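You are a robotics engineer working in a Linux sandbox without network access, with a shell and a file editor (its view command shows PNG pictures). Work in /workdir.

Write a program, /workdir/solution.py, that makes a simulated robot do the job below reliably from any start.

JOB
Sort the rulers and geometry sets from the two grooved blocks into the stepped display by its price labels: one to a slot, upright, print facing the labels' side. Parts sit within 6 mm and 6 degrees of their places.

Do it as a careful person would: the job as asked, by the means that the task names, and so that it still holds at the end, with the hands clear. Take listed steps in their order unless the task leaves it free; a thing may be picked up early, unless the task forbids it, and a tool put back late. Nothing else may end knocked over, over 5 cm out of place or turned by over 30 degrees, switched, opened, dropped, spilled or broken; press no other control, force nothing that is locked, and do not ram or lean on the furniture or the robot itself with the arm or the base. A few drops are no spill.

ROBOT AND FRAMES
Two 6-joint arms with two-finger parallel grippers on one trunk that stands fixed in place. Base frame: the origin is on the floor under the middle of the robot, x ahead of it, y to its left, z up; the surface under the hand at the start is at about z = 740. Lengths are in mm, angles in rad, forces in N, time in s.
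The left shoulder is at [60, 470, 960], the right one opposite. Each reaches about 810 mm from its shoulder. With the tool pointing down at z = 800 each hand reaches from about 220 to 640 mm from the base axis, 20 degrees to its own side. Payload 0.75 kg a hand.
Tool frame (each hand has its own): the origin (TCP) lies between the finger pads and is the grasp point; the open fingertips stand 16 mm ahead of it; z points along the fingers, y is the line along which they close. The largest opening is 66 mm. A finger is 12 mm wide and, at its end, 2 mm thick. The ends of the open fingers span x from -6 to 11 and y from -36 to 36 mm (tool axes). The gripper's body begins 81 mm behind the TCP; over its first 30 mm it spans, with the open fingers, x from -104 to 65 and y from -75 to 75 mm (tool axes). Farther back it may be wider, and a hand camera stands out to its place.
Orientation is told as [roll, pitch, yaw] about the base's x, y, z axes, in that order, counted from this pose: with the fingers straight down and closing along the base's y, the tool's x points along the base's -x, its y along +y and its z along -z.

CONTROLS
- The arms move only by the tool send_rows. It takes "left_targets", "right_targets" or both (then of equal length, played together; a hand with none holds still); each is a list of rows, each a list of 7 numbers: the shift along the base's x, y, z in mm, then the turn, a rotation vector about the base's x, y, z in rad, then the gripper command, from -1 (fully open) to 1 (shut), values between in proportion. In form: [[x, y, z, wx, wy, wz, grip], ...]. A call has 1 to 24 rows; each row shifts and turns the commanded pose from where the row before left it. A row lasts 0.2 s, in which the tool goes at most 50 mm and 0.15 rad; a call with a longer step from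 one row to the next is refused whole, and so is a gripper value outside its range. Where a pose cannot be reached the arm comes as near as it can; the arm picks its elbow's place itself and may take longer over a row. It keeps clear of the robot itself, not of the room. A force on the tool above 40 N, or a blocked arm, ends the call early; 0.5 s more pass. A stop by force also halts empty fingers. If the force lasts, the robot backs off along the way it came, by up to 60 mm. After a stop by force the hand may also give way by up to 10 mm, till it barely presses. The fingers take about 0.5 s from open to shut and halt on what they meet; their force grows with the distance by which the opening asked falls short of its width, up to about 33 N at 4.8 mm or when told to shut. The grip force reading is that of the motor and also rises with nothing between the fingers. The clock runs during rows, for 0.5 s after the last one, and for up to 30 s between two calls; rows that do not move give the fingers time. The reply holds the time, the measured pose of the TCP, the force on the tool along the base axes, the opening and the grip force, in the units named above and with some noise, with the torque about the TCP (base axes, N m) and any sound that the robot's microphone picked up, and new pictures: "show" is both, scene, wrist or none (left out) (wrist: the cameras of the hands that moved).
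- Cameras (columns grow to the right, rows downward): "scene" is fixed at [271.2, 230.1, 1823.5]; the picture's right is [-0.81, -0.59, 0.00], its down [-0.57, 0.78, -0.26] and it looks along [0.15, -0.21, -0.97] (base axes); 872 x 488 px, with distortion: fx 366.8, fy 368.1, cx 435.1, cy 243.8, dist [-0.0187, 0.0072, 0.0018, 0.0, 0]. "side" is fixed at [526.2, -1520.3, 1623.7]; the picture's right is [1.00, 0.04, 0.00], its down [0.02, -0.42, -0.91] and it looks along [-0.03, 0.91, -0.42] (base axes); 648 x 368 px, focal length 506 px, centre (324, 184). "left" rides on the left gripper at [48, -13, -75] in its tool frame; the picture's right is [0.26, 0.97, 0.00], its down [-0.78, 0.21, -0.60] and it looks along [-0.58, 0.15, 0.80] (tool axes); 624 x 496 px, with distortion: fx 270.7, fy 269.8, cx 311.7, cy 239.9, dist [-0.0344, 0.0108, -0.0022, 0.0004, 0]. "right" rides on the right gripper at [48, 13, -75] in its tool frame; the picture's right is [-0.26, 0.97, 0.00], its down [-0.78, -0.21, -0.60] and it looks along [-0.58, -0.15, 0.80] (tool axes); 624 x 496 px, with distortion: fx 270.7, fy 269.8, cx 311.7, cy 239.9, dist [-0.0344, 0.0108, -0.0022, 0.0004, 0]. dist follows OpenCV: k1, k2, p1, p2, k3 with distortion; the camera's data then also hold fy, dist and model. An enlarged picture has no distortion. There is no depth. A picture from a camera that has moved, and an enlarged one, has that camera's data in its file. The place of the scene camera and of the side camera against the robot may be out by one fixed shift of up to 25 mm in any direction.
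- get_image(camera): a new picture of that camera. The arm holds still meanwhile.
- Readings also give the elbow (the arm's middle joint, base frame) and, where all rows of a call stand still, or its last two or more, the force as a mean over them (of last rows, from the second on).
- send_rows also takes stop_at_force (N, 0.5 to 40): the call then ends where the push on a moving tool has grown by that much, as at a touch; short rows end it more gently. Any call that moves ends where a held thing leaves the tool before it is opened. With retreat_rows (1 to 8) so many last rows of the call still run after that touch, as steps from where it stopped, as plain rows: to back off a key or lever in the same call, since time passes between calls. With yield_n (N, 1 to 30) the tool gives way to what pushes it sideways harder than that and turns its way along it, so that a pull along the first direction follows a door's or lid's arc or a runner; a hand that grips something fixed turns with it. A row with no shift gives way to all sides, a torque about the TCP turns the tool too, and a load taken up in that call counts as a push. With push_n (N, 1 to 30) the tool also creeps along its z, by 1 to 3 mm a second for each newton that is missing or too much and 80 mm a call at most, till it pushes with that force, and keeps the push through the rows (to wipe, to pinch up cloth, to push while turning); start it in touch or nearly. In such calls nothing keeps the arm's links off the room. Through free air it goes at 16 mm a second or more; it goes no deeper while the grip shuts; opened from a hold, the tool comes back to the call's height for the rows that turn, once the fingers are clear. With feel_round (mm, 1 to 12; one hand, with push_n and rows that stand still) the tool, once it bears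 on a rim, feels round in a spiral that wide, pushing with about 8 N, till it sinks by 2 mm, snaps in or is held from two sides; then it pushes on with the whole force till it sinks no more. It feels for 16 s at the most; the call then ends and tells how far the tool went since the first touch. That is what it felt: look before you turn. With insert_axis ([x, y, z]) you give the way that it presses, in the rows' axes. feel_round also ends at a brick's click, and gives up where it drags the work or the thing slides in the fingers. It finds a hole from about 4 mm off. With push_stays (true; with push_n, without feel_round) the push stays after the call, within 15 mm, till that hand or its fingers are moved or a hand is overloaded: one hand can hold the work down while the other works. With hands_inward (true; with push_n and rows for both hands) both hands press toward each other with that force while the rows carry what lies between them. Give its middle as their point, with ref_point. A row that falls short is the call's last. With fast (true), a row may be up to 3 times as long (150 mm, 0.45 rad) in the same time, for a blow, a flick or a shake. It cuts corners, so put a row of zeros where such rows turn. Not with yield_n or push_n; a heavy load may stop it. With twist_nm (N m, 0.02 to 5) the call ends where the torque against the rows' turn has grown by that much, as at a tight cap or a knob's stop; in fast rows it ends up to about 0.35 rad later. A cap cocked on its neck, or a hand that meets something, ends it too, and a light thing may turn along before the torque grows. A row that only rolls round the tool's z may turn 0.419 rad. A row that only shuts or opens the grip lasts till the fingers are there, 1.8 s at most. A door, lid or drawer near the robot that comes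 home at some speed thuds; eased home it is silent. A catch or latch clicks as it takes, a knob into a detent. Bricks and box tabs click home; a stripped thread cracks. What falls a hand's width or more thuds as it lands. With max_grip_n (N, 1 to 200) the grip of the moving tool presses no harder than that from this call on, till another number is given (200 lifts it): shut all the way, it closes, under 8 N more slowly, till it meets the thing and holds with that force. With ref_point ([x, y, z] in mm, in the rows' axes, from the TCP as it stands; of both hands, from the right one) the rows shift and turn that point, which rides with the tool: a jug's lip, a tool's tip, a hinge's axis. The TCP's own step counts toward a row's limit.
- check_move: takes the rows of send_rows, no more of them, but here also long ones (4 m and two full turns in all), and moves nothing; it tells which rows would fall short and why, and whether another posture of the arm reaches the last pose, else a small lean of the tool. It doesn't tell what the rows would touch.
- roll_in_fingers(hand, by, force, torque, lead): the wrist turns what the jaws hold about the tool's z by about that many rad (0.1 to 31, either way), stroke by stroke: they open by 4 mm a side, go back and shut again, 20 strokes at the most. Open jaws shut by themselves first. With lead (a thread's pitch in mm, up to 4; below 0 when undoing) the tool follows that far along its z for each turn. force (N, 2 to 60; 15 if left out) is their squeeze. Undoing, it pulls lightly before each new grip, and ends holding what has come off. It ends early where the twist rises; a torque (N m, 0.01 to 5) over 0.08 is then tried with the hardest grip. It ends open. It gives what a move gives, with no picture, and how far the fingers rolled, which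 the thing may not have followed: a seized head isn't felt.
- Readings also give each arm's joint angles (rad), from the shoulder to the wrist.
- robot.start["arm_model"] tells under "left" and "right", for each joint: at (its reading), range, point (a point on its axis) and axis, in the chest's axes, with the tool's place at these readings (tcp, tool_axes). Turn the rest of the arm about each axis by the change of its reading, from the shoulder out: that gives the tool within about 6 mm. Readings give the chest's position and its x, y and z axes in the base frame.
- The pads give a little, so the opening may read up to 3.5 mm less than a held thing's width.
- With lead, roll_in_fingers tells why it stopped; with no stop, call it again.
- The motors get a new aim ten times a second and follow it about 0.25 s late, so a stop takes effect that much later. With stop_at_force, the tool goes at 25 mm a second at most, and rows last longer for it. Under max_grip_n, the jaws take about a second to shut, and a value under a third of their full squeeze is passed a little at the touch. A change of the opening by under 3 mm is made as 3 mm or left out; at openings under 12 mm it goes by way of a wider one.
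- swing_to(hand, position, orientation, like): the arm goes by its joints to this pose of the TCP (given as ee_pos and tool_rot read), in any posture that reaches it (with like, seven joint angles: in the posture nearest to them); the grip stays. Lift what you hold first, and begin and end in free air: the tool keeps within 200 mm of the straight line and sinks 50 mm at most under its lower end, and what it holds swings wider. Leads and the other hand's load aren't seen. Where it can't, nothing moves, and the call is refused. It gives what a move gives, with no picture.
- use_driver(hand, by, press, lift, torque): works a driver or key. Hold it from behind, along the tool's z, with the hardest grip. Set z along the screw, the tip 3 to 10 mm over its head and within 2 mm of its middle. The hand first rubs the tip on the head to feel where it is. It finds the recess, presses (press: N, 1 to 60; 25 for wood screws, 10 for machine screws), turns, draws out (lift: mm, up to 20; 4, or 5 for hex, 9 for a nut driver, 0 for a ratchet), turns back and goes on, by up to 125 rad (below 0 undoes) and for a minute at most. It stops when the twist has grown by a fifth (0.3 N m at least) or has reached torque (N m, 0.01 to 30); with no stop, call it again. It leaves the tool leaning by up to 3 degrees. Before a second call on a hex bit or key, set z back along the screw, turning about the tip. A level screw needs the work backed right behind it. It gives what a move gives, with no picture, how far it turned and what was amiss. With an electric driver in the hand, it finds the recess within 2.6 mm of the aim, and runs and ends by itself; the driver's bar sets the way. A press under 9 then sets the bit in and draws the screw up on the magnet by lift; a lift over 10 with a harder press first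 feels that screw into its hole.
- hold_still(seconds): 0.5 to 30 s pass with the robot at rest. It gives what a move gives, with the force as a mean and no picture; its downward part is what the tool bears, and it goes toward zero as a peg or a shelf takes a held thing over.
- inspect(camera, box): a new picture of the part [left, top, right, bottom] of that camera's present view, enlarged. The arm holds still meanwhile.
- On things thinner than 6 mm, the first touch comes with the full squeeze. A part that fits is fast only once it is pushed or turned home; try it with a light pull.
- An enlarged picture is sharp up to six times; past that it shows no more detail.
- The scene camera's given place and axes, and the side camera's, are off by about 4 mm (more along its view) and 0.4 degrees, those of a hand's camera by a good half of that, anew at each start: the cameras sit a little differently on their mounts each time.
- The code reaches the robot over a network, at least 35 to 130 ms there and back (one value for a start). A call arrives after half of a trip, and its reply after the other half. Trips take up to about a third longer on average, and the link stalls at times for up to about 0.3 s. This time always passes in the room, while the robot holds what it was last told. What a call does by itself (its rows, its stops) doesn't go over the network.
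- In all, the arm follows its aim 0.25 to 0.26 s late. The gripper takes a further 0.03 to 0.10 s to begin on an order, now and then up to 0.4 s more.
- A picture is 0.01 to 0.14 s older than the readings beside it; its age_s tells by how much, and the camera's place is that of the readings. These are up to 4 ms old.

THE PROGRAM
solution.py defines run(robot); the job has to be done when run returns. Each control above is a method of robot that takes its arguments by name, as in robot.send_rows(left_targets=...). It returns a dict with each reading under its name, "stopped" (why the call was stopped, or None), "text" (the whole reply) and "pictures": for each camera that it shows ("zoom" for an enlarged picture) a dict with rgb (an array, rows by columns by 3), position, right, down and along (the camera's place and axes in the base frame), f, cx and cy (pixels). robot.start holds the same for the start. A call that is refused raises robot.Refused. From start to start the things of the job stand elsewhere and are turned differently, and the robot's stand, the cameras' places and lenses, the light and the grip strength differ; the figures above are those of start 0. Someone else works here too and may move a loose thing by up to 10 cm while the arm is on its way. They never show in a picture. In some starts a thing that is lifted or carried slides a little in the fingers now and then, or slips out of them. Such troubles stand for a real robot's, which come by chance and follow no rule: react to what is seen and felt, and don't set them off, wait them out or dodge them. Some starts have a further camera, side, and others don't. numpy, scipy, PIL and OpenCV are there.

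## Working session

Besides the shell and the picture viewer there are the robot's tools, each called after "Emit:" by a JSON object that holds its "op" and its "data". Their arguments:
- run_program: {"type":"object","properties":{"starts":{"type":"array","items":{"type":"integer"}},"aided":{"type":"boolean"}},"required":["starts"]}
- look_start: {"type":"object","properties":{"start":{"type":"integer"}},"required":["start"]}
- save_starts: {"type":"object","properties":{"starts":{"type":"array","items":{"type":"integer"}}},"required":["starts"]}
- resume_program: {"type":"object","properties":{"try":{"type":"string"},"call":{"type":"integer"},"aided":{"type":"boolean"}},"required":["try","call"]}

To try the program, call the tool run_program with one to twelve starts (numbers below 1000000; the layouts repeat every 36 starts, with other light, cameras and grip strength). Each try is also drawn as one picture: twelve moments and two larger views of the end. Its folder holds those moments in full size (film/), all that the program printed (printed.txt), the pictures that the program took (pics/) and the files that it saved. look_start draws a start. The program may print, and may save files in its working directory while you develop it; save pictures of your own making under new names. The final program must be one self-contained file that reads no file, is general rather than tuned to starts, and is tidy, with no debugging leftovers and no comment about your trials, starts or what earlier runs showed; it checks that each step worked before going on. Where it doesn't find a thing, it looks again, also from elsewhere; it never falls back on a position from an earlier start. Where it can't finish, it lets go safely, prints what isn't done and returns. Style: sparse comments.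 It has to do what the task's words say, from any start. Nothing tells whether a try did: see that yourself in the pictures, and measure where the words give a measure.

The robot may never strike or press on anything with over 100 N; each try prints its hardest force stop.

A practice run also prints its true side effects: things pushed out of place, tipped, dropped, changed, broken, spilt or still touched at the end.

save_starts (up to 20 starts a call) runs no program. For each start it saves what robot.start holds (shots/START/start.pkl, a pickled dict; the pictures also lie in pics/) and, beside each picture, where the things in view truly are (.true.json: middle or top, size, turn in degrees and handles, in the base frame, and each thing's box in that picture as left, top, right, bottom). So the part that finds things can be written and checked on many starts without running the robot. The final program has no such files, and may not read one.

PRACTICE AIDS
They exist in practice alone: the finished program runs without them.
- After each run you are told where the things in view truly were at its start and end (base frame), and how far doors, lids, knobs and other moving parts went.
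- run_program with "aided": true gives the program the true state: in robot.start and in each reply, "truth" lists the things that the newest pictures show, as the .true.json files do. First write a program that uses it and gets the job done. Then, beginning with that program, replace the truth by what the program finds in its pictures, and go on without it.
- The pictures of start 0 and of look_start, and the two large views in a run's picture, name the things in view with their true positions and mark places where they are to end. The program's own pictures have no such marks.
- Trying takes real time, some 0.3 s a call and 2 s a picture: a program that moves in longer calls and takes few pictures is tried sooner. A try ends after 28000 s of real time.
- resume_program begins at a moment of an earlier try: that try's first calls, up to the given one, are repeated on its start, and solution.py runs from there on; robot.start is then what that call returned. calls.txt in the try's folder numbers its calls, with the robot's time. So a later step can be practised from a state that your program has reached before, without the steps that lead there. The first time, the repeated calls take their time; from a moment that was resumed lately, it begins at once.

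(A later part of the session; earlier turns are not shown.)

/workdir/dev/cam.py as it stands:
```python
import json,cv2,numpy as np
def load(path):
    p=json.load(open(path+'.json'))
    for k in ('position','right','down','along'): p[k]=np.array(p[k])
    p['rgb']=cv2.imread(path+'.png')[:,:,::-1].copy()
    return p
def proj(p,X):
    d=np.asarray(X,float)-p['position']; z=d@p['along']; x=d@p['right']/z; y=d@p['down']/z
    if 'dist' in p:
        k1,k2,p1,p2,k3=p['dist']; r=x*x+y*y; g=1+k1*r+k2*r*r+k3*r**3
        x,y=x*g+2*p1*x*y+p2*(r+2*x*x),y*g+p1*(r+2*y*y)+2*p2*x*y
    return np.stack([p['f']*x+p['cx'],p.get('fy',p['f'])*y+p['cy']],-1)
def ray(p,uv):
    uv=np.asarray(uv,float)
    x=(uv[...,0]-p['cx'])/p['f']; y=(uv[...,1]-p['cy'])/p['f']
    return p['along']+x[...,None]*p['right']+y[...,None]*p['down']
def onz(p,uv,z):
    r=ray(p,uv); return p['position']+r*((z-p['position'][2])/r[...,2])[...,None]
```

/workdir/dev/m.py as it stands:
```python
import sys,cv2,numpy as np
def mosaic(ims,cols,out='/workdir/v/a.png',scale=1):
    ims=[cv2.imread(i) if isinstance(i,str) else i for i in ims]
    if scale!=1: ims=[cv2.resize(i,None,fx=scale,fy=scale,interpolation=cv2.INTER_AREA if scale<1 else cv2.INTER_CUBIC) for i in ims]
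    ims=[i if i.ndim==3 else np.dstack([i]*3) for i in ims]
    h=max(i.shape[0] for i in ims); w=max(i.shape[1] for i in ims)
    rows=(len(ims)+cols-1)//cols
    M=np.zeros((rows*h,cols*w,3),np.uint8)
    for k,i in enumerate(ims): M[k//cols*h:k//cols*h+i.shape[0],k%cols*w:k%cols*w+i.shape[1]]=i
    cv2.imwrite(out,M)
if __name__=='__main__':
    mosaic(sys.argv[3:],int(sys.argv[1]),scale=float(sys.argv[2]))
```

```bash
cd /workdir; ls; ls dev; wc -l dev/p[0-9]_*.py; cat dev/stub_job.txt; cat dev/lib.py; cat dev/pm.sh
```

```text
dev
lay.py
pics
runs
shots
solution.py
start0
v
__pycache__
at2.py
atlas.py
base0.py
cam.py
ed.py
fitblock.py
fitgeo.py
lib.py
ls.sh
m.py
mock.py
mock0.py
ov.py
p1_geom.py
p2_vision.py
p3_print.py
p4_motion.py
p5_world.py
p6_plan.py
p7_look.py
p8_job.py
pm.sh
reach.py
rec.py
replay.py
signs.pkl
stub_job.txt
t1.py
t10.py
t11.py
t12.py
t13.py
t14.py
t15.py
t16.py
t2.py
t20.py
t21.py
t22.py
t23.py
t24.py
t25.py
t26.py
t27.py
t28.py
t29.py
t3.py
t30.py
t31.py
t32.py
t33.py
t34.py
t35.py
t36.py
t37.py
t38.py
t39.py
t4.py
t40.py
t41.py
t42.py
t43.py
t44.py
t45.py
t46.py
t47.py
t5.py
t6.py
t7.py
t8.py
t9.py
   369 dev/p1_geom.py
   359 dev/p2_vision.py
   226 dev/p3_print.py
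   262 dev/p4_motion.py
   170 dev/p5_world.py
   367 dev/p6_plan.py
   293 dev/p7_look.py
   391 dev/p8_job.py
  2437 total
import sys; sys.path.insert(0,'/workdir/dev')
import lib
def run(robot): lib.run(lib.begin(robot))
import glob,os,json,pickle,time,sys,traceback
_src=''.join(open(f).read() for f in sorted(glob.glob('/workdir/dev/p[0-9]_*.py')))
open('/tmp/all_src.py','w').write(_src) if not os.path.exists('/tmp/all_src.py') or open('/tmp/all_src.py').read()!=_src else 0
exec(compile(_src,'/tmp/all_src.py','exec'))
from m import mosaic
from cam import load
np.set_printoptions(suppress=True,precision=2,linewidth=160)
def truth(s): return json.load(open(f'/workdir/shots/{s}/pics/000_scene.true.json'))['things']
def true_display(s):
    D=[t for t in truth(s) if t['name']=='stepped display'][0]; return on_table(*D['centre'][:2],np.radians(D['yaw']))
def true_blocks(s):
    from fitblock import blockpose
    return [on_table(*c,y) for c,y in (blockpose(s,1),blockpose(s,-1))]
def true_item(x):
    R=about(2,np.radians(x['yaw']))@about(0,np.radians(x['tilt']-90))
    return pose(np.array(x['centre'])-R[:,2]*SIZES[x['name']][2]/2,R)
def true_items(s): return [(x['name'],true_item(x)) for x in truth(s) if x['name'] in SIZES]
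ARR={'left block':[('l',20.5,3,1),('s',50.3,2,1),('v',-60,3,1),('l',-54.5,2,-1),('s',-49.8,0,1),('v',45.2,0,-1),('g',30,1,1)],
     'right block':[('l',-61.3,3,1),('s',-55,2,1),('l',55.2,2,1),('s',50,0,-1),('v',-40,0,1),('g',34.7,3,1),('g',-25,1,-1)]}
KN={k[0]:k for k in SIZES}
def known_items(name,flip=False):
    out=[]
    for k,x,g,f in ARR[name]:
        lean=np.radians(2.4 if k=='g' else 4.6); R=about(0,-lean)@about(2,0 if f>0 else np.pi)
        T=pose([x,GROOVE_Y[g]-(1.0 if k=='g' else 1.5),9],R)
        out.append(Item(KN[k],name,pose(R=about(2,np.pi))@T if flip else T))
    return out
class Dummy:
    def __init__(s,n): s.start=pickle.load(open(f'/workdir/shots/{n}/start.pkl','rb'))
def true_world(n,robot=None):
    w=World(robot or Dummy(n)); C=w.calibration
    for name,T in zip(THINGS,[true_display(n)]+true_blocks(n)): C.put(name,T,1)
    w.items=known_items('left block')+known_items('right block'); w.stale=False
    w.sign=sign_box(pickle.load(open('/workdir/dev/signs.pkl','rb'))[n],w.frame('display')); w.left_wall=max(600,w.frame('left block')[1,3]+235)
    return w
def gname(k):
    h,g=HOLDS[k]; G=GRASPS['long ruler'][g]; return f"{h[0].upper()}{np.degrees(np.arctan2(-G[0,2],-G[2,2])):.0f}/{(G[:3,:3]@PAD+G[:3,3])[2]-236:.0f}{'f' if g%2 else ''}"
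LOG={'f':None,'rec':None}
def log(*a):
    if LOG['f'] is None: return
    r=LOG['rec']
    with np.printoptions(precision=1): print(r.n if r else '',*a,file=LOG['f'],flush=True)
def begin(robot):
    from rec import Rec
    r=Rec(robot); LOG.update(f=open('log.txt','w'),rec=r); return r
# dev: record every view with the state of the world
VIEWS=[]
def state(w): return dict(things={n:w.frame(n) for n in THINGS},tools={h:w.frame(h) for h in HANDS},items=[(i.kind,i.holder,w.pose(i),i.slot) for i in w.items],fixed=w.fixed_boxes() if w.sign is not None else [])
def dump(kind,view,w,**k):
    if LOG['f'] is None: return
    with open('views.pkl','ab') as f: pickle.dump(dict(what=kind,n=LOG['rec'].n,pic=LOG.get('pic',-1),camera=view.camera,T=view.T,given=view.given,balls=view.balls,**state(w),**k),f)
if 'Eyes' in globals():
    _ph,_ma=Eyes.photograph,Eyes.match
    def _photograph(s,*a,**k):
        v=_ph(s,*a,**k); LOG['pic']=v.pic=LOG.get('pic',-1)+1; dump('photo',v,s.world,caller=sys._getframe(1).f_code.co_name+'/'+sys._getframe(2).f_code.co_name); return v
    def _match(s,v,thing,*a,**k):
        r=_ma(s,v,thing,*a,**k); dump('match',v,s.world,thing=thing,ok=r,of=v.pic); return r
    Eyes.photograph,Eyes.match=_photograph,_match
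def picture(f):
    j=json.load(open(f[:-4]+'.json')); j=j.get('camera',j) if isinstance(j.get('camera'),dict) else j
    return j
def pic_files(folder): return sorted(glob.glob(folder+'/pics/*.png'),key=lambda f:int(os.path.basename(f).split('_')[0]))
def run_pics(folder): return [f[:-4] for f in pic_files(folder) if not os.path.basename(f).startswith('000_')]
class Replay:
    class Refused(Exception): pass
    def __init__(s,folder):
        from rec import calls
        s.C=calls(folder); s.k=0; s.P=run_pics(folder); s.start=dict(s.C[0][3],pictures={c:load(f'{folder}/pics/000_{c}') for c in ('scene','left','right')})
    def __getattr__(s,name):
        def g(**kw):
            s.k+=1
            if s.k>=len(s.C): raise EOFError
            n,nm,k,r,dt,note=s.C[s.k]; assert nm==name,(s.k,nm,name); r=dict(r)
            if name in('get_image','inspect'): r['pictures']={'zoom' if name=='inspect' else kw['camera']:load(s.P.pop(0))}
            return r
        return g
def views(folder):
    """dumped records; each with its View (.T as estimated)"""
    f=open(folder+'/views.pkl','rb'); P=run_pics(folder); out=[]
    while True:
        try: d=pickle.load(f)
        except Exception: break
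        if d['what']=='photo': d['file']=P[d['pic']]; d['ok']=None; out.append(d)
        elif d['what']=='match': out[d['of']].update({k:v for k,v in d.items() if k not in('what','n','pic')})
    return out
def view_of(d):
    v=View(load(d['file']),d['balls']); v.T=d['T']; v.camera=d['camera']; return v
_FIRST={}
def dev_first(*k):
    _FIRST[k]=_FIRST.get(k,0)+1; return _FIRST[k]<=1
def dev_truth(w,item):
    t=getattr(LOG['rec'],'truth',None)
    if not t: return
    t=t['things'] if isinstance(t,dict) else t
    c=apply(w.pose(item),[0,0,SIZES[item.kind][2]/2]); k=[x for x in t if x['name']==item.kind]
    if k:
        x=min(k,key=lambda x:np.linalg.norm(c-x['centre'])); log('truth',item.kind,(np.array(x['centre'])-c)@w.pose(item)[:3,:3],x['yaw'],x['tilt'],{a:b for a,b in x.items() if a not in('name','centre','size','yaw','tilt','box')})
#!/bin/bash
# mock runs on two cores
cd /workdir/dev; printf '%s\n' "$@" | OMP_NUM_THREADS=1 OPENBLAS_NUM_THREADS=1 xargs -P2 -n1 python mock.py 2>&1
```

```bash
cd /workdir/dev; cat p1_geom.py p2_vision.py
```

```text
"""Sorts rulers and geometry sets from two grooved blocks into the stepped display."""
import copy
import functools
import itertools
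from dataclasses import dataclass

import cv2
import numpy as np
from scipy.ndimage import gaussian_filter1d
from scipy.optimize import least_squares
from scipy.spatial.transform import Rotation

# ---------------------------------------------------------------- the things

TABLE = 740.0
UP = np.array([0.0, 0.0, 1.0])

# An item's frame: origin in the middle of its foot, z up, print toward -y.
SIZES = {'long ruler': (38, 3, 236), 'short ruler': (36, 3, 186),
         'violet ruler': (40, 3, 198), 'geometry set': (94, 4, 212)}

# The display's frame: origin under its middle, labels toward -y.
DISPLAY_HALF = (180.0, 84.0)
STEP_Y = (-63.0, -21.0, 21.0, 63.0)
STEP_Z = (52.0, 67.0, 82.0, 97.0)
COLUMNS = ((-140.0, 22.0, 4.0), (-64.0, 21.0, 4.0), (12.0, 23.0, 4.0), (116.0, 50.0, 4.7))
SLOTS = [(c, r) for c in range(4) for r in range(4) if r > 0 or c < 2]
SLOT_DEPTH = 44.0

BLOCK_HALF = (95.0, 100.0)
BLOCK_TOP = 45.0
GROOVE_Y = (-78.0, -26.0, 26.0, 78.0)
GROOVE_HALF = (87.0, 3.0)
GROOVE_DEPTH = 36.0
SIGN_HALF, SIGN_LEAN = 210.0, 0.29

# ---------------------------------------------------------------- poses


def unit(v):
    v = np.asarray(v, float)
    return v / np.linalg.norm(v, axis=-1, keepdims=True)


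def about(axis, angle):
    angle = np.asarray(angle, float)
    i, j = (axis + 1) % 3, (axis + 2) % 3
    R = np.zeros(angle.shape + (3, 3))
    R[..., axis, axis] = 1
    R[..., i, i] = R[..., j, j] = np.cos(angle)
    R[..., j, i] = np.sin(angle)
    R[..., i, j] = -R[..., j, i]
    return R


def turn(vector):
    return Rotation.from_rotvec(vector).as_matrix()


def turn_vector(R):
    return Rotation.from_matrix(R).as_rotvec()


def pose(p=(0, 0, 0), R=np.eye(3)):
    p, R = np.asarray(p, float), np.asarray(R, float)
    T = np.zeros(np.broadcast_shapes(p.shape[:-1], R.shape[:-2]) + (4, 4))
    T[..., :3, :3], T[..., :3, 3], T[..., 3, 3] = R, p, 1
    return T


def inverse(T):
    R = np.swapaxes(T[..., :3, :3], -1, -2)
    return pose(-(R @ T[..., :3, 3:])[..., 0], R)


def apply(T, points):
    points = np.asarray(points, float)
    shift = T[..., :3, 3] if points.ndim == 1 else T[..., None, :3, 3]
    return points @ np.swapaxes(T[..., :3, :3], -1, -2) + shift


def shifted(T, shift):
    return pose(T[..., :3, 3] + shift, T[..., :3, :3])


def nudged(T, x):
    return T @ pose(x[:3], turn(x[3:6]))


def on_table(x, y, yaw):
    return pose([x, y, TABLE], about(2, yaw))


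def yaw_of(T):
    return np.arctan2(T[1, 0], T[0, 0])


def gap(A, B):
    return np.linalg.norm(A[:3, 3] - B[:3, 3]), np.linalg.norm(turn_vector(A[:3, :3] @ B[:3, :3].T))


def step_between(A, B):
    return np.r_[B[:3, 3] - A[:3, 3], turn_vector(B[:3, :3] @ A[:3, :3].T)]


def between(A, B, fractions):
    f = np.asarray(fractions, float)[:, None]
    R = turn(f * turn_vector(B[:3, :3] @ A[:3, :3].T)) @ A[:3, :3]
    return pose(A[:3, 3] + f * (B[:3, 3] - A[:3, 3]), R)


def shape_of(thing):
    return thing.split()[-1]


def footprint(shape, T):
    a, b = DISPLAY_HALF if shape == 'display' else BLOCK_HALF
    return apply(T, [[-a, -b, 0], [a, -b, 0], [a, b, 0], [-a, b, 0]])


def slot_mouth(slot):
    return np.array([COLUMNS[slot[0]][0], STEP_Y[slot[1]], STEP_Z[slot[1]]])


# ---------------------------------------------------------------- the arms

HANDS = ('left', 'right')
SIDE = {'left': 1.0, 'right': -1.0}
OTHER = {'left': 'right', 'right': 'left'}
TOOL_DOWN = np.diag([-1.0, 1.0, -1.0])
UPPER_ARM = np.array([59.55, 0.0, 300.0])
FOREARM, HAND_LENGTH = 300.0, 199.75
# The wrist always stays bent the same way, so that each pose has one posture.
LOW = np.array([-1.75, -1.3, 0.52, -2.95, 0.25, -2.95])
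HIGH = np.array([1.75, 1.18, 2.75, 2.95, 2.1, 2.95])
# Nearer to its limits than this, a joint is under strain.
ROOM = np.array([0.2, 0.2, 0.45, 0.3, 0.4, 0.3])


def shoulder(hand):
    return np.array([60.0, 470.0 * SIDE[hand], 960.0])


def links(hand, q):
    s = -SIDE[hand]
    upper = about(2, s * q[..., 0]) @ about(1, q[..., 1])
    fore = upper @ about(1, q[..., 2])
    tool = fore @ about(2, s * q[..., 3]) @ about(1, q[..., 4]) @ about(2, s * q[..., 5])
    elbow = shoulder(hand) + upper @ UPPER_ARM
    wrist = elbow + FOREARM * fore[..., 2]
    return elbow, wrist, pose(wrist + HAND_LENGTH * tool[..., 2], tool)


def forward(hand, q):
    return links(hand, np.asarray(q, float))[2]


def posture(hand, T):
    """Joint angles for tool poses, and whether they lie within the limits."""
    s, upper = -SIDE[hand], np.linalg.norm(UPPER_ARM)
    w = T[..., :3, 3] - HAND_LENGTH * T[..., :3, 2] - shoulder(hand)
    azimuth, d = np.arctan2(w[..., 1], w[..., 0]), np.linalg.norm(w, axis=-1)
    crook = np.arctan2(UPPER_ARM[0], UPPER_ARM[2])
    bend = np.arccos(np.clip((d * d - upper ** 2 - FOREARM ** 2) / (2 * upper * FOREARM), -1, 1))
    lean = (np.arctan2(np.hypot(w[..., 0], w[..., 1]), w[..., 2]) - crook
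            - np.arctan2(FOREARM * np.sin(bend), upper + FOREARM * np.cos(bend)))
    M = np.swapaxes(about(2, azimuth) @ about(1, lean + bend + crook), -1, -2) @ T[..., :3, :3]
    q = np.stack([s * azimuth, lean, bend + crook, s * np.arctan2(M[..., 1, 2], M[..., 0, 2]),
                  np.arccos(np.clip(M[..., 2, 2], -1, 1)), s * np.arctan2(M[..., 2, 1], -M[..., 2, 0])], -1)
    return q, ((q >= LOW) & (q <= HIGH)).all(-1)


def stretch(hand, T):
    return np.linalg.norm(T[..., :3, 3] - HAND_LENGTH * T[..., :3, 2] - shoulder(hand), axis=-1)


CAMERA_MOUNT = {'left': pose([47.65, -12.6, -74.9], turn([-0.5439, -0.4184, 1.2642])),
                'right': pose([47.75, 12.6, -75.8], turn([-0.4482, -0.5824, 1.7596]))}


# ---------------------------------------------------------------- bodies, as balls (x, y, z, radius) and boxes

FINGER = np.array([[2, 0.5, 12, 4.5], [-3, 3, 2, 5], [6, 3, 2, 5], [-6, 5.5, -10, 7], [9, 5.5, -10, 7],
                   [-9, 10, -24, 9], [13, 10, -24, 9], [-13, 14, -40, 11], [1, 14, -40, 11], [15, 14, -40, 11],
                   [-15, 16, -58, 12], [0, 16, -58, 12], [14, 16, -58, 12]], float)
GRIPPER = np.array([[2, y, -88, 22] for y in (-58, -35, -12, 12, 35, 58)]
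                   + [[-12, 0, -115, 28], [0, 0, -150, 34], [0, 0, -195, 38], [-50, 0, -122, 16],
                      [-95, 0, -114, 28], [-78, 0, -122, 28], [30, 0, -86, 14]], float)


def body_balls(hand):
    return np.vstack([GRIPPER, [[49, -13 * SIDE[hand], -78, 15]]])


def hand_balls(hand, opening):
    finger = FINGER + [0, opening / 2, 0, 0]
    return np.vstack([finger, finger * [1, -1, 1, 1], body_balls(hand)])


def item_balls(kind, T):
    width, thick, height = SIZES[kind]
    x, z = np.meshgrid(np.linspace(2 - width / 2, width / 2 - 2, 2 + width // 40),
                       np.linspace(2, height - 2, 12))
    return np.c_[apply(T, np.c_[x.ravel(), np.zeros(x.size), z.ravel()]), np.full(x.size, thick / 2 + 0.5)]


def arm_balls(hand, q, carried):
    """Centres (poses x balls x 3) and radii of an arm with the balls that ride on its tool."""
    elbow, wrist, T = links(hand, np.atleast_2d(q))
    f = np.linspace(0, 0.85, 6)[:, None]
    fore = elbow[:, None] + f * (wrist - elbow)[:, None]
    upper = shoulder(hand) + f[::2] * (elbow - shoulder(hand))[:, None]
    return (np.concatenate([apply(T, carried[:, :3]), fore, upper], 1),
            np.r_[carried[:, 3], np.full(6, 38.0), np.full(3, 62.0)])


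def box(T, centre, half):
    return T @ pose(centre), np.asarray(half, float)


def item_box(kind, T, grow=0.0):
    size = np.array(SIZES[kind], float)
    return box(T, [0, 0, size[2] / 2], size / 2 + [0, grow, 0])


def display_boxes(T):
    return [box(T, [0, y, z / 2], [DISPLAY_HALF[0], 21, z / 2]) for y, z in zip(STEP_Y, STEP_Z)]


def block_box(T):
    return box(T, [0, 0, BLOCK_TOP / 2], [*BLOCK_HALF, BLOCK_TOP / 2])


def box_gaps(centres, radii, boxes):
    """Least distance from each set of balls to each box (poses x boxes); below zero inside it."""
    into = inverse(np.array([b[0] for b in boxes])).astype(np.float32)
    half = np.array([b[1] for b in boxes], np.float32)
    n, m = centres.shape[:2]
    flat = centres.reshape(-1, 3).astype(np.float32)
    over = [np.abs(flat @ into[:, k, :3].T + into[:, k, 3]) - half[:, k] for k in range(3)]
    d = np.sqrt(sum(np.maximum(o, 0) ** 2 for o in over)) + np.minimum(np.maximum.reduce(over), 0)
    return (d.reshape(n, m, -1) - radii[None, :, None].astype(np.float32)).min(1)


def ball_gaps(centres, radii, others, other_radii):
    a, b = centres.astype(np.float32), others.astype(np.float32)
    square = (a * a).sum(-1)[..., None] + (b * b).sum(-1)[..., None, :] - 2 * a @ np.swapaxes(b, -1, -2)
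    return (np.sqrt(np.maximum(square, 0)) - radii[:, None] - other_radii).min((-1, -2))


class Space:
    """What one arm, with its load, has to keep clear of."""

    def __init__(self, hand, carried, boxes, other=None):
        self.hand, self.carried, self.boxes, self.other = hand, carried, boxes, other

    def clearance(self, q):
        centres, radii = arm_balls(self.hand, q, self.carried)
        clear = box_gaps(centres[:, :-3], radii[:-3], self.boxes).min(1)
        if self.other is not None:
            clear = np.minimum(clear, ball_gaps(centres, radii, *self.other) - 8)
        n = len(self.carried)
        ahead = self.carried[:, 2] > -140
        own = ball_gaps(centres[:, :n][:, ahead], radii[:n][ahead], centres[:, n:], radii[n:])
        return np.where(own < 0, own, np.minimum(clear, own + 25))

    def clearance_at(self, T):
        q, ok = posture(self.hand, T.reshape(-1, 4, 4))
        clear = np.full(len(q), -100.0)
        if ok.any():
            clear[ok] = self.clearance(q[ok])
        return clear


# ---------------------------------------------------------------- paths

LEVER = np.array([550.0, 550.0, 450.0, 300.0, 350.0, 220.0])


def joint_line(a, b, spacing):
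    n = int(np.ceil(np.linalg.norm((b - a) * LEVER) / spacing)) + 1
    return np.linspace(a, b, max(n, 2))


def free_path(space, start, goal, margin, rng, tries=700):
    """Corners of a path in joint space, by two trees that grow toward each other."""
    def run(a, b):
        line = joint_line(a, b, 22)
        blocked = np.flatnonzero(space.clearance(line[1:]) < margin)
        return (b, True) if not len(blocked) else (line[max(blocked[0] - 1, 0)], False)

    def grow(tree, target, limit):
        nodes, parents = tree
        far = np.linalg.norm((np.array(nodes) - target) * LEVER, axis=1)
        k = int(far.argmin())
        q, whole = run(nodes[k], nodes[k] + (target - nodes[k]) * min(1, limit / max(far[k], 1e-6)))
        if not whole and np.linalg.norm((q - nodes[k]) * LEVER) < 20:
            return None, False
        nodes.append(q)
        parents.append(k)
        return q, whole

    def branch(tree):
        k, out = len(tree[0]) - 1, []
        while k >= 0:
            out.append(tree[0][k])
            k = tree[1][k]
        return out

    if run(start, goal)[1]:
        return [start, goal]
    trees = [([start], [-1]), ([goal], [-1])]
    for k in range(tries):
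        a, b = trees[k % 2], trees[1 - k % 2]
        near = (start, goal, (start + goal) / 2)[rng.integers(3)]
        target = np.clip(near + rng.normal(size=6) * rng.uniform(60, 450) / LEVER, LOW + ROOM / 2, HIGH - ROOM / 2)
        q, _ = grow(a, target, 450)
        if q is not None and grow(b, q, np.inf)[1]:
            path = branch(trees[0])[::-1] + branch(trees[1])[1:]
            break
    else:
        return None
    for _ in range(30):
        if len(path) < 3:
            break
        i, j = np.sort(rng.choice(len(path) - 1, 2, replace=False))
        a = path[i] + (path[i + 1] - path[i]) * rng.choice([0, rng.random()])
        b = path[j + 1] + (path[j] - path[j + 1]) * rng.choice([0, rng.random()])
        if run(a, b)[1]:
            path = path[:i + 1] + [a, b] + path[j + 1:]
            path = [q for k, q in enumerate(path) if k == 0 or np.abs(q - path[k - 1]).max() > 1e-6]
    return path


def way_out(space, q, margin, rng):
    """Postures that lead from a tight place to one with the given margin."""
    path, clear = [q], space.clearance(q)[0]
    low, high, steps = np.minimum(LOW, q) - 0.02, np.maximum(HIGH, q) + 0.02, np.arange(1, 11)[:, None] * 7.0
    floor = min(clear - 1.5, 0.6 * margin)
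    while clear < margin + 1 and len(path) < 90:
        here, T = path[-1], forward(space.hand, path[-1])
        ways = unit(np.vstack([UP, -T[:3, 2], unit(rng.normal(size=(40, 3))) + 0.2 * UP]))
        qs = posture(space.hand, shifted(T, ways[:, None] * steps))[0]
        if clear < 0.4 * margin:
            qs = np.vstack([qs, here + unit(rng.normal(size=(40, 1, 6))) * steps / LEVER])
        jumps = np.abs(np.diff(qs, axis=1, prepend=np.broadcast_to(here, (len(qs), 1, 6))))
        ok = ((qs >= low) & (qs <= high) & (jumps < 0.3)).all(-1)
        c = np.where(ok, space.clearance(qs.reshape(-1, 6)).reshape(ok.shape), -np.inf)
        gain = np.where(np.minimum.accumulate(c, axis=1) >= floor, np.minimum(c, margin + 2) - 0.03 * steps.T, -np.inf)
        gain[len(ways):] -= 3
        i, j = np.unravel_index(gain.argmax(), gain.shape)
        if np.isinf(gain[i, j]) or c[i, j] < clear + 0.3:
            break
        path.extend(qs[i, :j + 1])
        clear = c[i, j]
    return path, clear


def route(space, start, goal, rng, margin=28.0):
    """Dense postures from start to goal, or None."""
    for wanted in (margin, 0.7 * margin, 0.5 * margin):
        (head, a), (tail, b) = way_out(space, start, wanted, rng), way_out(space, goal, wanted, rng)
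        middle = free_path(space, head[-1], tail[-1], min(wanted, a - 0.5, b - 0.5), rng)
        if middle is not None and min(a, b) > 4:
            corners = head[:-1] + middle + tail[-2::-1]
            return np.vstack([start] + [joint_line(p, q, 8)[1:] for p, q in zip(corners, corners[1:])])
    return None


# ---------------------------------------------------------------- pictures


class View:
    """A picture with its camera; T may be corrected, `given` stays as reported."""

    def __init__(self, picture, balls=None):
        self.rgb = np.asarray(picture['rgb'], np.float32)
        self.given = pose(picture['position'], Rotation.from_matrix(
            np.array([picture['right'], picture['down'], picture['along']]).T).as_matrix())
        self.T = self.given
        self.f = np.array([picture['f'], picture.get('fy', picture['f'])])
        self.centre = np.array([picture['cx'], picture['cy']])
        self.dist = picture.get('dist')
        self.size = np.array(self.rgb.shape[1::-1])
        self.balls = balls
        self.grey = self.rgb.mean(2)
        self.wood = np.maximum(self.rgb[..., 0] - 0.7 * self.rgb[..., 2], 0)

    @property
    def eye(self):
        return self.T[:3, 3]

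    def project(self, points, T=None):
        T = self.T if T is None else T
        c = (np.asarray(points, float) - T[:3, 3]) @ T[:3, :3]
< truncated lines 396-436 >
..., half in boxes:
        into = inverse(T)
        a = apply(into, eye)
        d = apply(into, points) - a + 1e-9
        t0, t1 = (-half - a) / d, (half - a) / d
        enter, leave = np.minimum(t0, t1).max(1), np.maximum(t0, t1).min(1)
        hidden |= (enter < leave) & (leave > 0) & (enter < 1 - 3 / np.linalg.norm(d, axis=1))
    return hidden


def hidden_by_balls(eye, points, centres, radii):
    d, c = points - eye, centres - eye
    length = np.linalg.norm(d, axis=1)[:, None]
    along = np.clip((d / length) @ c.T, 0, length)
    away = (c * c).sum(1)
    miss = away - 2 * along * ((d / length) @ c.T) + along ** 2
    return ((miss < radii ** 2) & (away > (radii + 3) ** 2)).any(1)


# ---------------------------------------------------------------- the display and the blocks


def edge_points(a, b, bright, face, spacing):
    """Rows of: point, way to the brighter side, way along, a face that has to be in view."""
    a, b = np.array(a, float), np.array(b, float)
    n = max(2, int(np.linalg.norm(b - a) / spacing))
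    return [[*(a + (b - a) * (k + 0.5) / n), *bright, *unit(b - a), *face] for k in range(n)]


def opening_points(x, y, z, length, width, spacing):
    rows = []
    for s in (-1, 1):
        rows += edge_points([x - length + 2, y + s * width, z], [x + length - 2, y + s * width, z],
                            [0, s, 0], UP, spacing)
        rows += edge_points([x + s * length, y - width / 2, z], [x + s * length, y + width / 2, z],
                            [s, 0, 0], UP, width / 3.1)
    return rows


def display_edges():
    (length, depth), rows = DISPLAY_HALF, []
    for slot in SLOTS:
        rows += opening_points(*slot_mouth(slot), *COLUMNS[slot[0]][1:], 7)
    for y, z in zip(STEP_Y, STEP_Z):
        for s in (-1, 1):
            rows += edge_points([s * length, y - 17, z], [s * length, y + 17, z], [-s, 0, 0], UP, 8)
        rows += edge_points([-length, y - 21, z], [length, y - 21, z], [0, 1, 0], UP if y < -50 else [0, -1, 0], 24)
    return np.array(rows + edge_points([-length, depth, z], [length, depth, z], [0, -1, 0], UP, 16))


def block_edges():
    (a, b), rows = BLOCK_HALF, []
    for y in GROOVE_Y:
        rows += opening_points(0, y, BLOCK_TOP, *GROOVE_HALF, 9)
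    for s in (-1, 1):
        rows += edge_points([-a, s * b, BLOCK_TOP], [a, s * b, BLOCK_TOP], [0, -s, 0], [0, -s, 0], 8)
        rows += edge_points([s * a, -b, BLOCK_TOP], [s * a, b, BLOCK_TOP], [-s, 0, 0], [-s, 0, 0], 8)
        rows += edge_points([-a, s * b, 0], [a, s * b, 0], UP, [0, s, 0], 16)
        rows += edge_points([s * a, -b, 0], [s * a, b, 0], UP, [s, 0, 0], 16)
    return np.array(rows)


EDGES = {'display': display_edges(), 'block': block_edges()}
# The share of the edges in view that has to fit, after a narrow search and after a wide one.
LEAST_SHARE = {'display': (0.45, 0.76), 'block': (0.33, 0.42)}


def solid_boxes(shape, T):
    return display_boxes(T) if shape == 'display' else [block_box(T)]


def visible_edges(view, shape, T, boxes=()):
    rows = EDGES[shape]
    points = apply(T, rows[:, :3])
    bright, along, face = (rows[:, k:k + 3] @ T[:3, :3].T for k in (3, 6, 9))
    seen = (((view.eye - points) * face).sum(1) > 0) & view.sees(points, [*solid_boxes(shape, T), *boxes])
    return points[seen], bright[seen], along[seen]


def edge_image(view, shape):
    return view.grey if shape == 'display' else view.wood


def contrast(view, shape, points, bright, shifts, rolls=(0.0,)):
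    """How well the edges fit when shifted (in the room) and rolled about the line of sight."""
    middle = points.mean(0)
    image = np.log(blur(edge_image(view, shape), max(0.7, view.scale(middle))) + 12)
    moves = view.project(middle + shifts) - view.project(middle)
    scores = []
    for roll in rolls:
        R = turn(unit(middle - view.eye) * roll)
        light, dark = (sample(image, view.project((points + s * bright - middle) @ R.T + middle) + moves[:, None])
                       for s in (3, -3))
        scores.append(np.clip(light - dark, -0.5, 0.5).mean(1))
    return np.array(scores)


def grid(reach, step, a, b):
    s = np.arange(-reach, reach + step / 2, step)
    return (s[:, None, None] * a + s[None, :, None] * b).reshape(-1, 3)


def find_edges(view, shape, points, bright, along, reach):
    at = view.project(points)
    tangent = unit(view.project(points + along) - at + 1e-9)
    normal = tangent[:, ::-1] * [1, -1]
    normal *= np.sign(((view.project(points + bright) - at) * normal).sum(1))[:, None]
    span = np.maximum(reach * view.scale(points), 2.0)
    t = np.linspace(-1, 1, 33)
    pixels = at[:, None] + (span[:, None] * t)[..., None] * normal[:, None]
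    image = blur(edge_image(view, shape), 0.7)
    profile = sum(sample(image, pixels + k * tangent[:, None]) for k in (-1, 0, 1)) / 3
    slope = gaussian_filter1d(profile, 1.5, axis=1, order=1, mode='nearest') * 16 / span[:, None]
    k = np.clip((slope * (1 - 0.35 * t * t)).argmax(1), 1, len(t) - 2)
    a, b, c = (slope[np.arange(len(k)), k + j] for j in (-1, 0, 1))
    offset = (t[k] + np.clip(0.5 * (a - c) / np.minimum(a - 2 * b + c, -1e-6), -1, 1) / 16) * span
    good = (b > 1.5 + 0.025 * profile.max(1)) & (np.abs(t[k]) < 0.9) & view.inside(pixels, 1).all(1)
    return at + offset[:, None] * normal, normal, good


def robust_fit(residuals, x, spread, scale, rounds=4):
    """Gauss-Newton with Cauchy weights and a prior about zero; gives x and its covariance."""
    prior = np.diag(1 / np.asarray(spread, float) ** 2)
    for _ in range(rounds):
        r = residuals(x)
        J = np.stack([(residuals(x + d) - r) / d.sum() for d in np.diag(np.asarray(spread) * 1e-4)], 1)
        w = 1 / (scale ** 2 + r ** 2)
        H = J.T @ (J * w[:, None]) + prior
        x = x - np.linalg.solve(H, J.T @ (w * r) + prior @ x)
    return x, np.linalg.inv(H)


def fit_edges(view, shape, T, placing, x, spread, boxes=(), reaches=(4, 2.5, 2, 2)):
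    """Fits x, where placing(x) moves the thing as the camera sees it; gives x, covariance, share and count."""
    # The last unknown is how many pixels bright faces spill over their edges.
    x, spread = np.r_[x, 0], np.r_[spread, 0.3]
    for reach in reaches:
        points, bright, along = visible_edges(view, shape, placing(x[:-1]) @ T, boxes)
        if len(points) < 25:
            return x[:-1], None, 0.0, 0
        found, normal, good = find_edges(view, shape, points, bright, along, reach)
        before, scale = apply(inverse(placing(x[:-1])), points)[good], view.scale(points)[good]

        def residuals(y):
            return (((view.project(apply(placing(y[:-1]), before)) - found[good]) * normal[good]).sum(1) - y[-1]) / scale

        x, covariance = robust_fit(residuals, x, spread, reach / 4, 3)
    count = int((np.abs(residuals(x)) < np.maximum(0.7, 0.6 / scale)).sum())
    return x[:-1], covariance[:-1, :-1], count / len(points), count


def locate_camera(view, shape, T, reach=30.0, boxes=()):
    """Corrects view.T by a thing whose pose is known; gives the covariance of the correction, or None."""
    points, bright, _ = visible_edges(view, shape, T, boxes)
    if len(points) < 40:
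        return None
    middle, start, wide = points.mean(0), view.T, bool(reach > 20)
    sight = unit(middle - view.eye)
    across = unit(np.cross(sight, start[:3, 1]))
    shifts = grid(reach, 2.5 if wide else 2.0, across, np.cross(sight, across))
    rolls = np.arange(-3, 4) * 0.03 * min(1.0, reach / 40)
    keep = slice(None, None, 1 + len(points) // 220)
    score = contrast(view, shape, points[keep], bright[keep], shifts, rolls)
    score -= 0.02 * (shifts ** 2).sum(1) / reach ** 2
    fits = []
    # The rows of slots look alike, so a wide search weighs several peaks.
    for _ in range(4 if wide else 1):
        r, s = np.unravel_index(score.argmax(), score.shape)
        score[:, np.linalg.norm(shifts - shifts[s], axis=1) < 14] = -1
        swing = turn(np.cross(sight, shifts[s]) / np.linalg.norm(middle - view.eye)) @ turn(sight * rolls[r])
        first = np.r_[0, 0, 0, turn_vector(start[:3, :3].T @ swing.T @ start[:3, :3])]
        fits.append(fit_edges(view, shape, T, lambda y: start @ inverse(nudged(start, y)), first,
                              [5, 5, 5, 0.04, 0.04, 0.04], boxes, (6, 4, 2.5, 2, 2)[not wide:]))
    x, covariance, share, count = max(fits, key=lambda f: f[2] * f[3])
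    view.share = share, count
    if share < LEAST_SHARE[shape][wide] or count < 45:
        return None
    view.T = nudged(start, x)
    return covariance


def likeliest_shift(view, shape, points, bright, reach, rolls):
    shifts, keep = grid(reach, 2.0, *np.eye(3)[:2]), slice(None, None, 1 + len(points) // 220)
    score = contrast(view, shape, points[keep], bright[keep], shifts, rolls)
    r, s = np.unravel_index(score.argmax(), score.shape)
    return score.max(), shifts[s], rolls[r]


def locate_thing(view, shape, T, reach=12.0, boxes=(), lift=1.0):
    """Corrects the pose of a thing on the table; gives it with the count and the share of edges that fit."""
    points, bright, _ = visible_edges(view, shape, T, boxes)
    if len(points) < 40:
        return T, 0, 0.0
    _, shift, roll = likeliest_shift(view, shape, points, bright, reach, np.arange(-2, 3) * 0.025)
    middle = points.mean(0)

    def placing(y):
        return pose(middle + y[:3], about(2, y[3])) @ pose(-middle)

    x, _, share, count = fit_edges(view, shape, T, placing, np.r_[shift[:2], 0, -roll], [30, 30, lift, 0.2], boxes)
    return placing(x) @ T, count, share


def seek_thing(view, shape, T, reach, riders):
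    """Looks for a thing that may have been moved, with the boxes that ride on it; gives its pose or None."""
    guesses = []
    for shift, yaw in itertools.product(grid(reach, 45.0, *np.eye(3)[:2]), np.arange(-5, 6) * reach / 900):
        guess = shifted(T @ pose(R=about(2, yaw)), shift)
        boxes = [(guess @ inverse(T) @ B, half) for B, half in riders]
        points, bright, _ = visible_edges(view, shape, guess, boxes)
        if len(points) > 60:
            score, shift, _ = likeliest_shift(view, shape, points, bright, 24, np.array([-0.025, 0.025]))
            guesses.append((score, shifted(guess, shift), [(shifted(B, shift), half) for B, half in boxes]))
    fits = [locate_thing(view, shape, guess, 6, boxes) for _, guess, boxes in sorted(guesses, key=lambda g: -g[0])[:8]]
    T, count, share = max(fits, key=lambda f: f[1] * f[2], default=(T, 0, 0))
    return T if count > 50 and share > LEAST_SHARE[shape][1] else None


TABLE_X, TABLE_Y = np.arange(150.0, 900, 2), np.arange(-640.0, 760, 2)


def search_display(view, lift=1.0):
    """Looks for the display anywhere on the table, by its dark slots."""
    level = TABLE + np.mean(STEP_Z)
    image, seen = view.flat(view.grey, pose([0, 0, level]), TABLE_X, TABLE_Y)
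    closed = cv2.morphologyEx(blur(image, 0.6), cv2.MORPH_CLOSE, np.ones((7, 7), np.uint8))
    dark = (image < 0.65 * closed) & (closed > 0.45 * np.percentile(closed[seen], 99)) & seen
    guesses = []
    for outline in cv2.findContours(dark.astype(np.uint8), cv2.RETR_LIST, cv2.CHAIN_APPROX_NONE)[0]:
        (u, v), sides, angle = cv2.minAreaRect(outline)
        if not (14 < max(sides) < 56 and min(sides) < 7):
            continue
        yaw = np.radians(angle) + (sides[0] < sides[1]) * np.pi / 2
        ray = np.array([TABLE_X[0] + 2 * u, TABLE_Y[0] + 2 * v, level]) - view.eye
        for slot, flip in itertools.product(SLOTS, (0, np.pi)):
            if abs(max(sides) - COLUMNS[slot[0]][1]) < 9:
                mouth = slot_mouth(slot)
                centre = view.eye + ray * (TABLE + mouth[2] - view.eye[2]) / ray[2] - about(2, yaw + flip) @ mouth
                guesses.append(on_table(*centre[:2], yaw + flip))
    if not guesses:
        return None
    spots = np.array([slot_mouth(s) + [k * COLUMNS[s[0]][1], 0, 0] for s in SLOTS for k in (-0.6, 0, 0.6)])
    pixels = np.round((apply(np.array(guesses), spots) - view.eye)
                      * ((level - view.eye[2]) / (TABLE + spots[:, 2:] - view.eye[2])) + view.eye)[..., :2]
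    votes = sample(blur(dark.astype(np.float32), 1.5), (pixels - [TABLE_X[0], TABLE_Y[0]]) / 2).sum(1)
    fits = [locate_thing(view, 'display', guesses[k], 6, lift=lift) for k in np.argsort(-votes)[:6]]
    T, count, share = max(fits, key=lambda f: f[1])
    return T if count > 90 and share > 0.55 else None


def search_blocks(view, lift=1.0):
    """Looks for the wooden blocks anywhere on the table; the better fits come first."""
    image, seen = view.flat(view.rgb, pose([0, 0, TABLE + BLOCK_TOP]), TABLE_X[::2], TABLE_Y[::2])
    wood = np.clip((image[..., 0] - image[..., 2]) / (image[..., 0] + 25) * 5 - 0.4, 0, 1) * seen
    wood = cv2.copyMakeBorder(wood.astype(np.float32), 40, 40, 40, 40, cv2.BORDER_REPLICATE)
    x, y = np.meshgrid(*[np.arange(-160.0, 161, 4)] * 2)
    yaws, maps = np.radians(np.arange(0, 90, 4)), []
    for yaw in yaws:
        out = np.maximum(np.abs(x * np.cos(yaw) + y * np.sin(yaw)), np.abs(y * np.cos(yaw) - x * np.sin(yaw)))
        pattern = (out < 97) / (out < 97).sum() - 0.8 * ((out > 108) & (out < 125)) / ((out > 108) & (out < 125)).sum()
        maps.append(cv2.matchTemplate(wood, pattern.astype(np.float32), cv2.TM_CCORR))
    maps, found = np.array(maps), []
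    for _ in range(4):
        k, v, u = np.unravel_index(maps.argmax(), maps.shape)
        if maps[k, v, u] < 0.15:
            break
        fits = [locate_thing(view, 'block', on_table(TABLE_X[2 * u], TABLE_Y[2 * v], yaws[k] + extra), 30, lift=lift)
                for extra in (-0.1, 0, 0.1, np.pi / 2 - 0.1, np.pi / 2, np.pi / 2 + 0.1)]
        T, count, share = max(fits, key=lambda f: f[1])
        if count > 50 and share > 0.35:
            found.append((count, T))
        maps[:, max(v - 42, 0):v + 42, max(u - 42, 0):u + 42] = -1
    return [T for _, T in sorted(found, key=lambda f: -f[0])]


def search_sign(view, display):
    """The foot of the leaning sign behind the display, or None."""
    rows = np.array(edge_points([0, -SIGN_HALF, 0], [0, SIGN_HALF, 0], [1, 0, 0], UP, 14)
                    + edge_points([0, -SIGN_HALF, 0], [45, -SIGN_HALF, 150], [0, 1, 0], UP, 10)
                    + edge_points([0, SIGN_HALF, 0], [45, SIGN_HALF, 150], [0, -1, 0], UP, 10))
    far = footprint('display', display)[:, 0].max()
    shifts, best = grid(170, 5.0, [0.7, 0, 0], [0, 1, 0]), (0.3, None)
    for yaw in np.arange(-0.3, 0.31, 0.04):
        T = on_table(max(far, 600) + 110, display[1, 3], yaw)
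        points, bright = apply(T, rows[:, :3]) + shifts[:, None], 7 * rows[:, 3:6] @ T[:3, :3].T
        light, dark = (np.log(sample(view.grey, view.project(points + s * bright)) + 12) for s in (1, -1))
        score = np.clip(light - dark, -0.5, 0.5)
        score = np.min([part.mean(1) for part in np.split(score, [30, 45], 1)], 0) / 2 + score.mean(1) / 2
        if score.max() > best[0]:
            best = score.max(), shifted(T, shifts[score.argmax()])
    return best[1]
```

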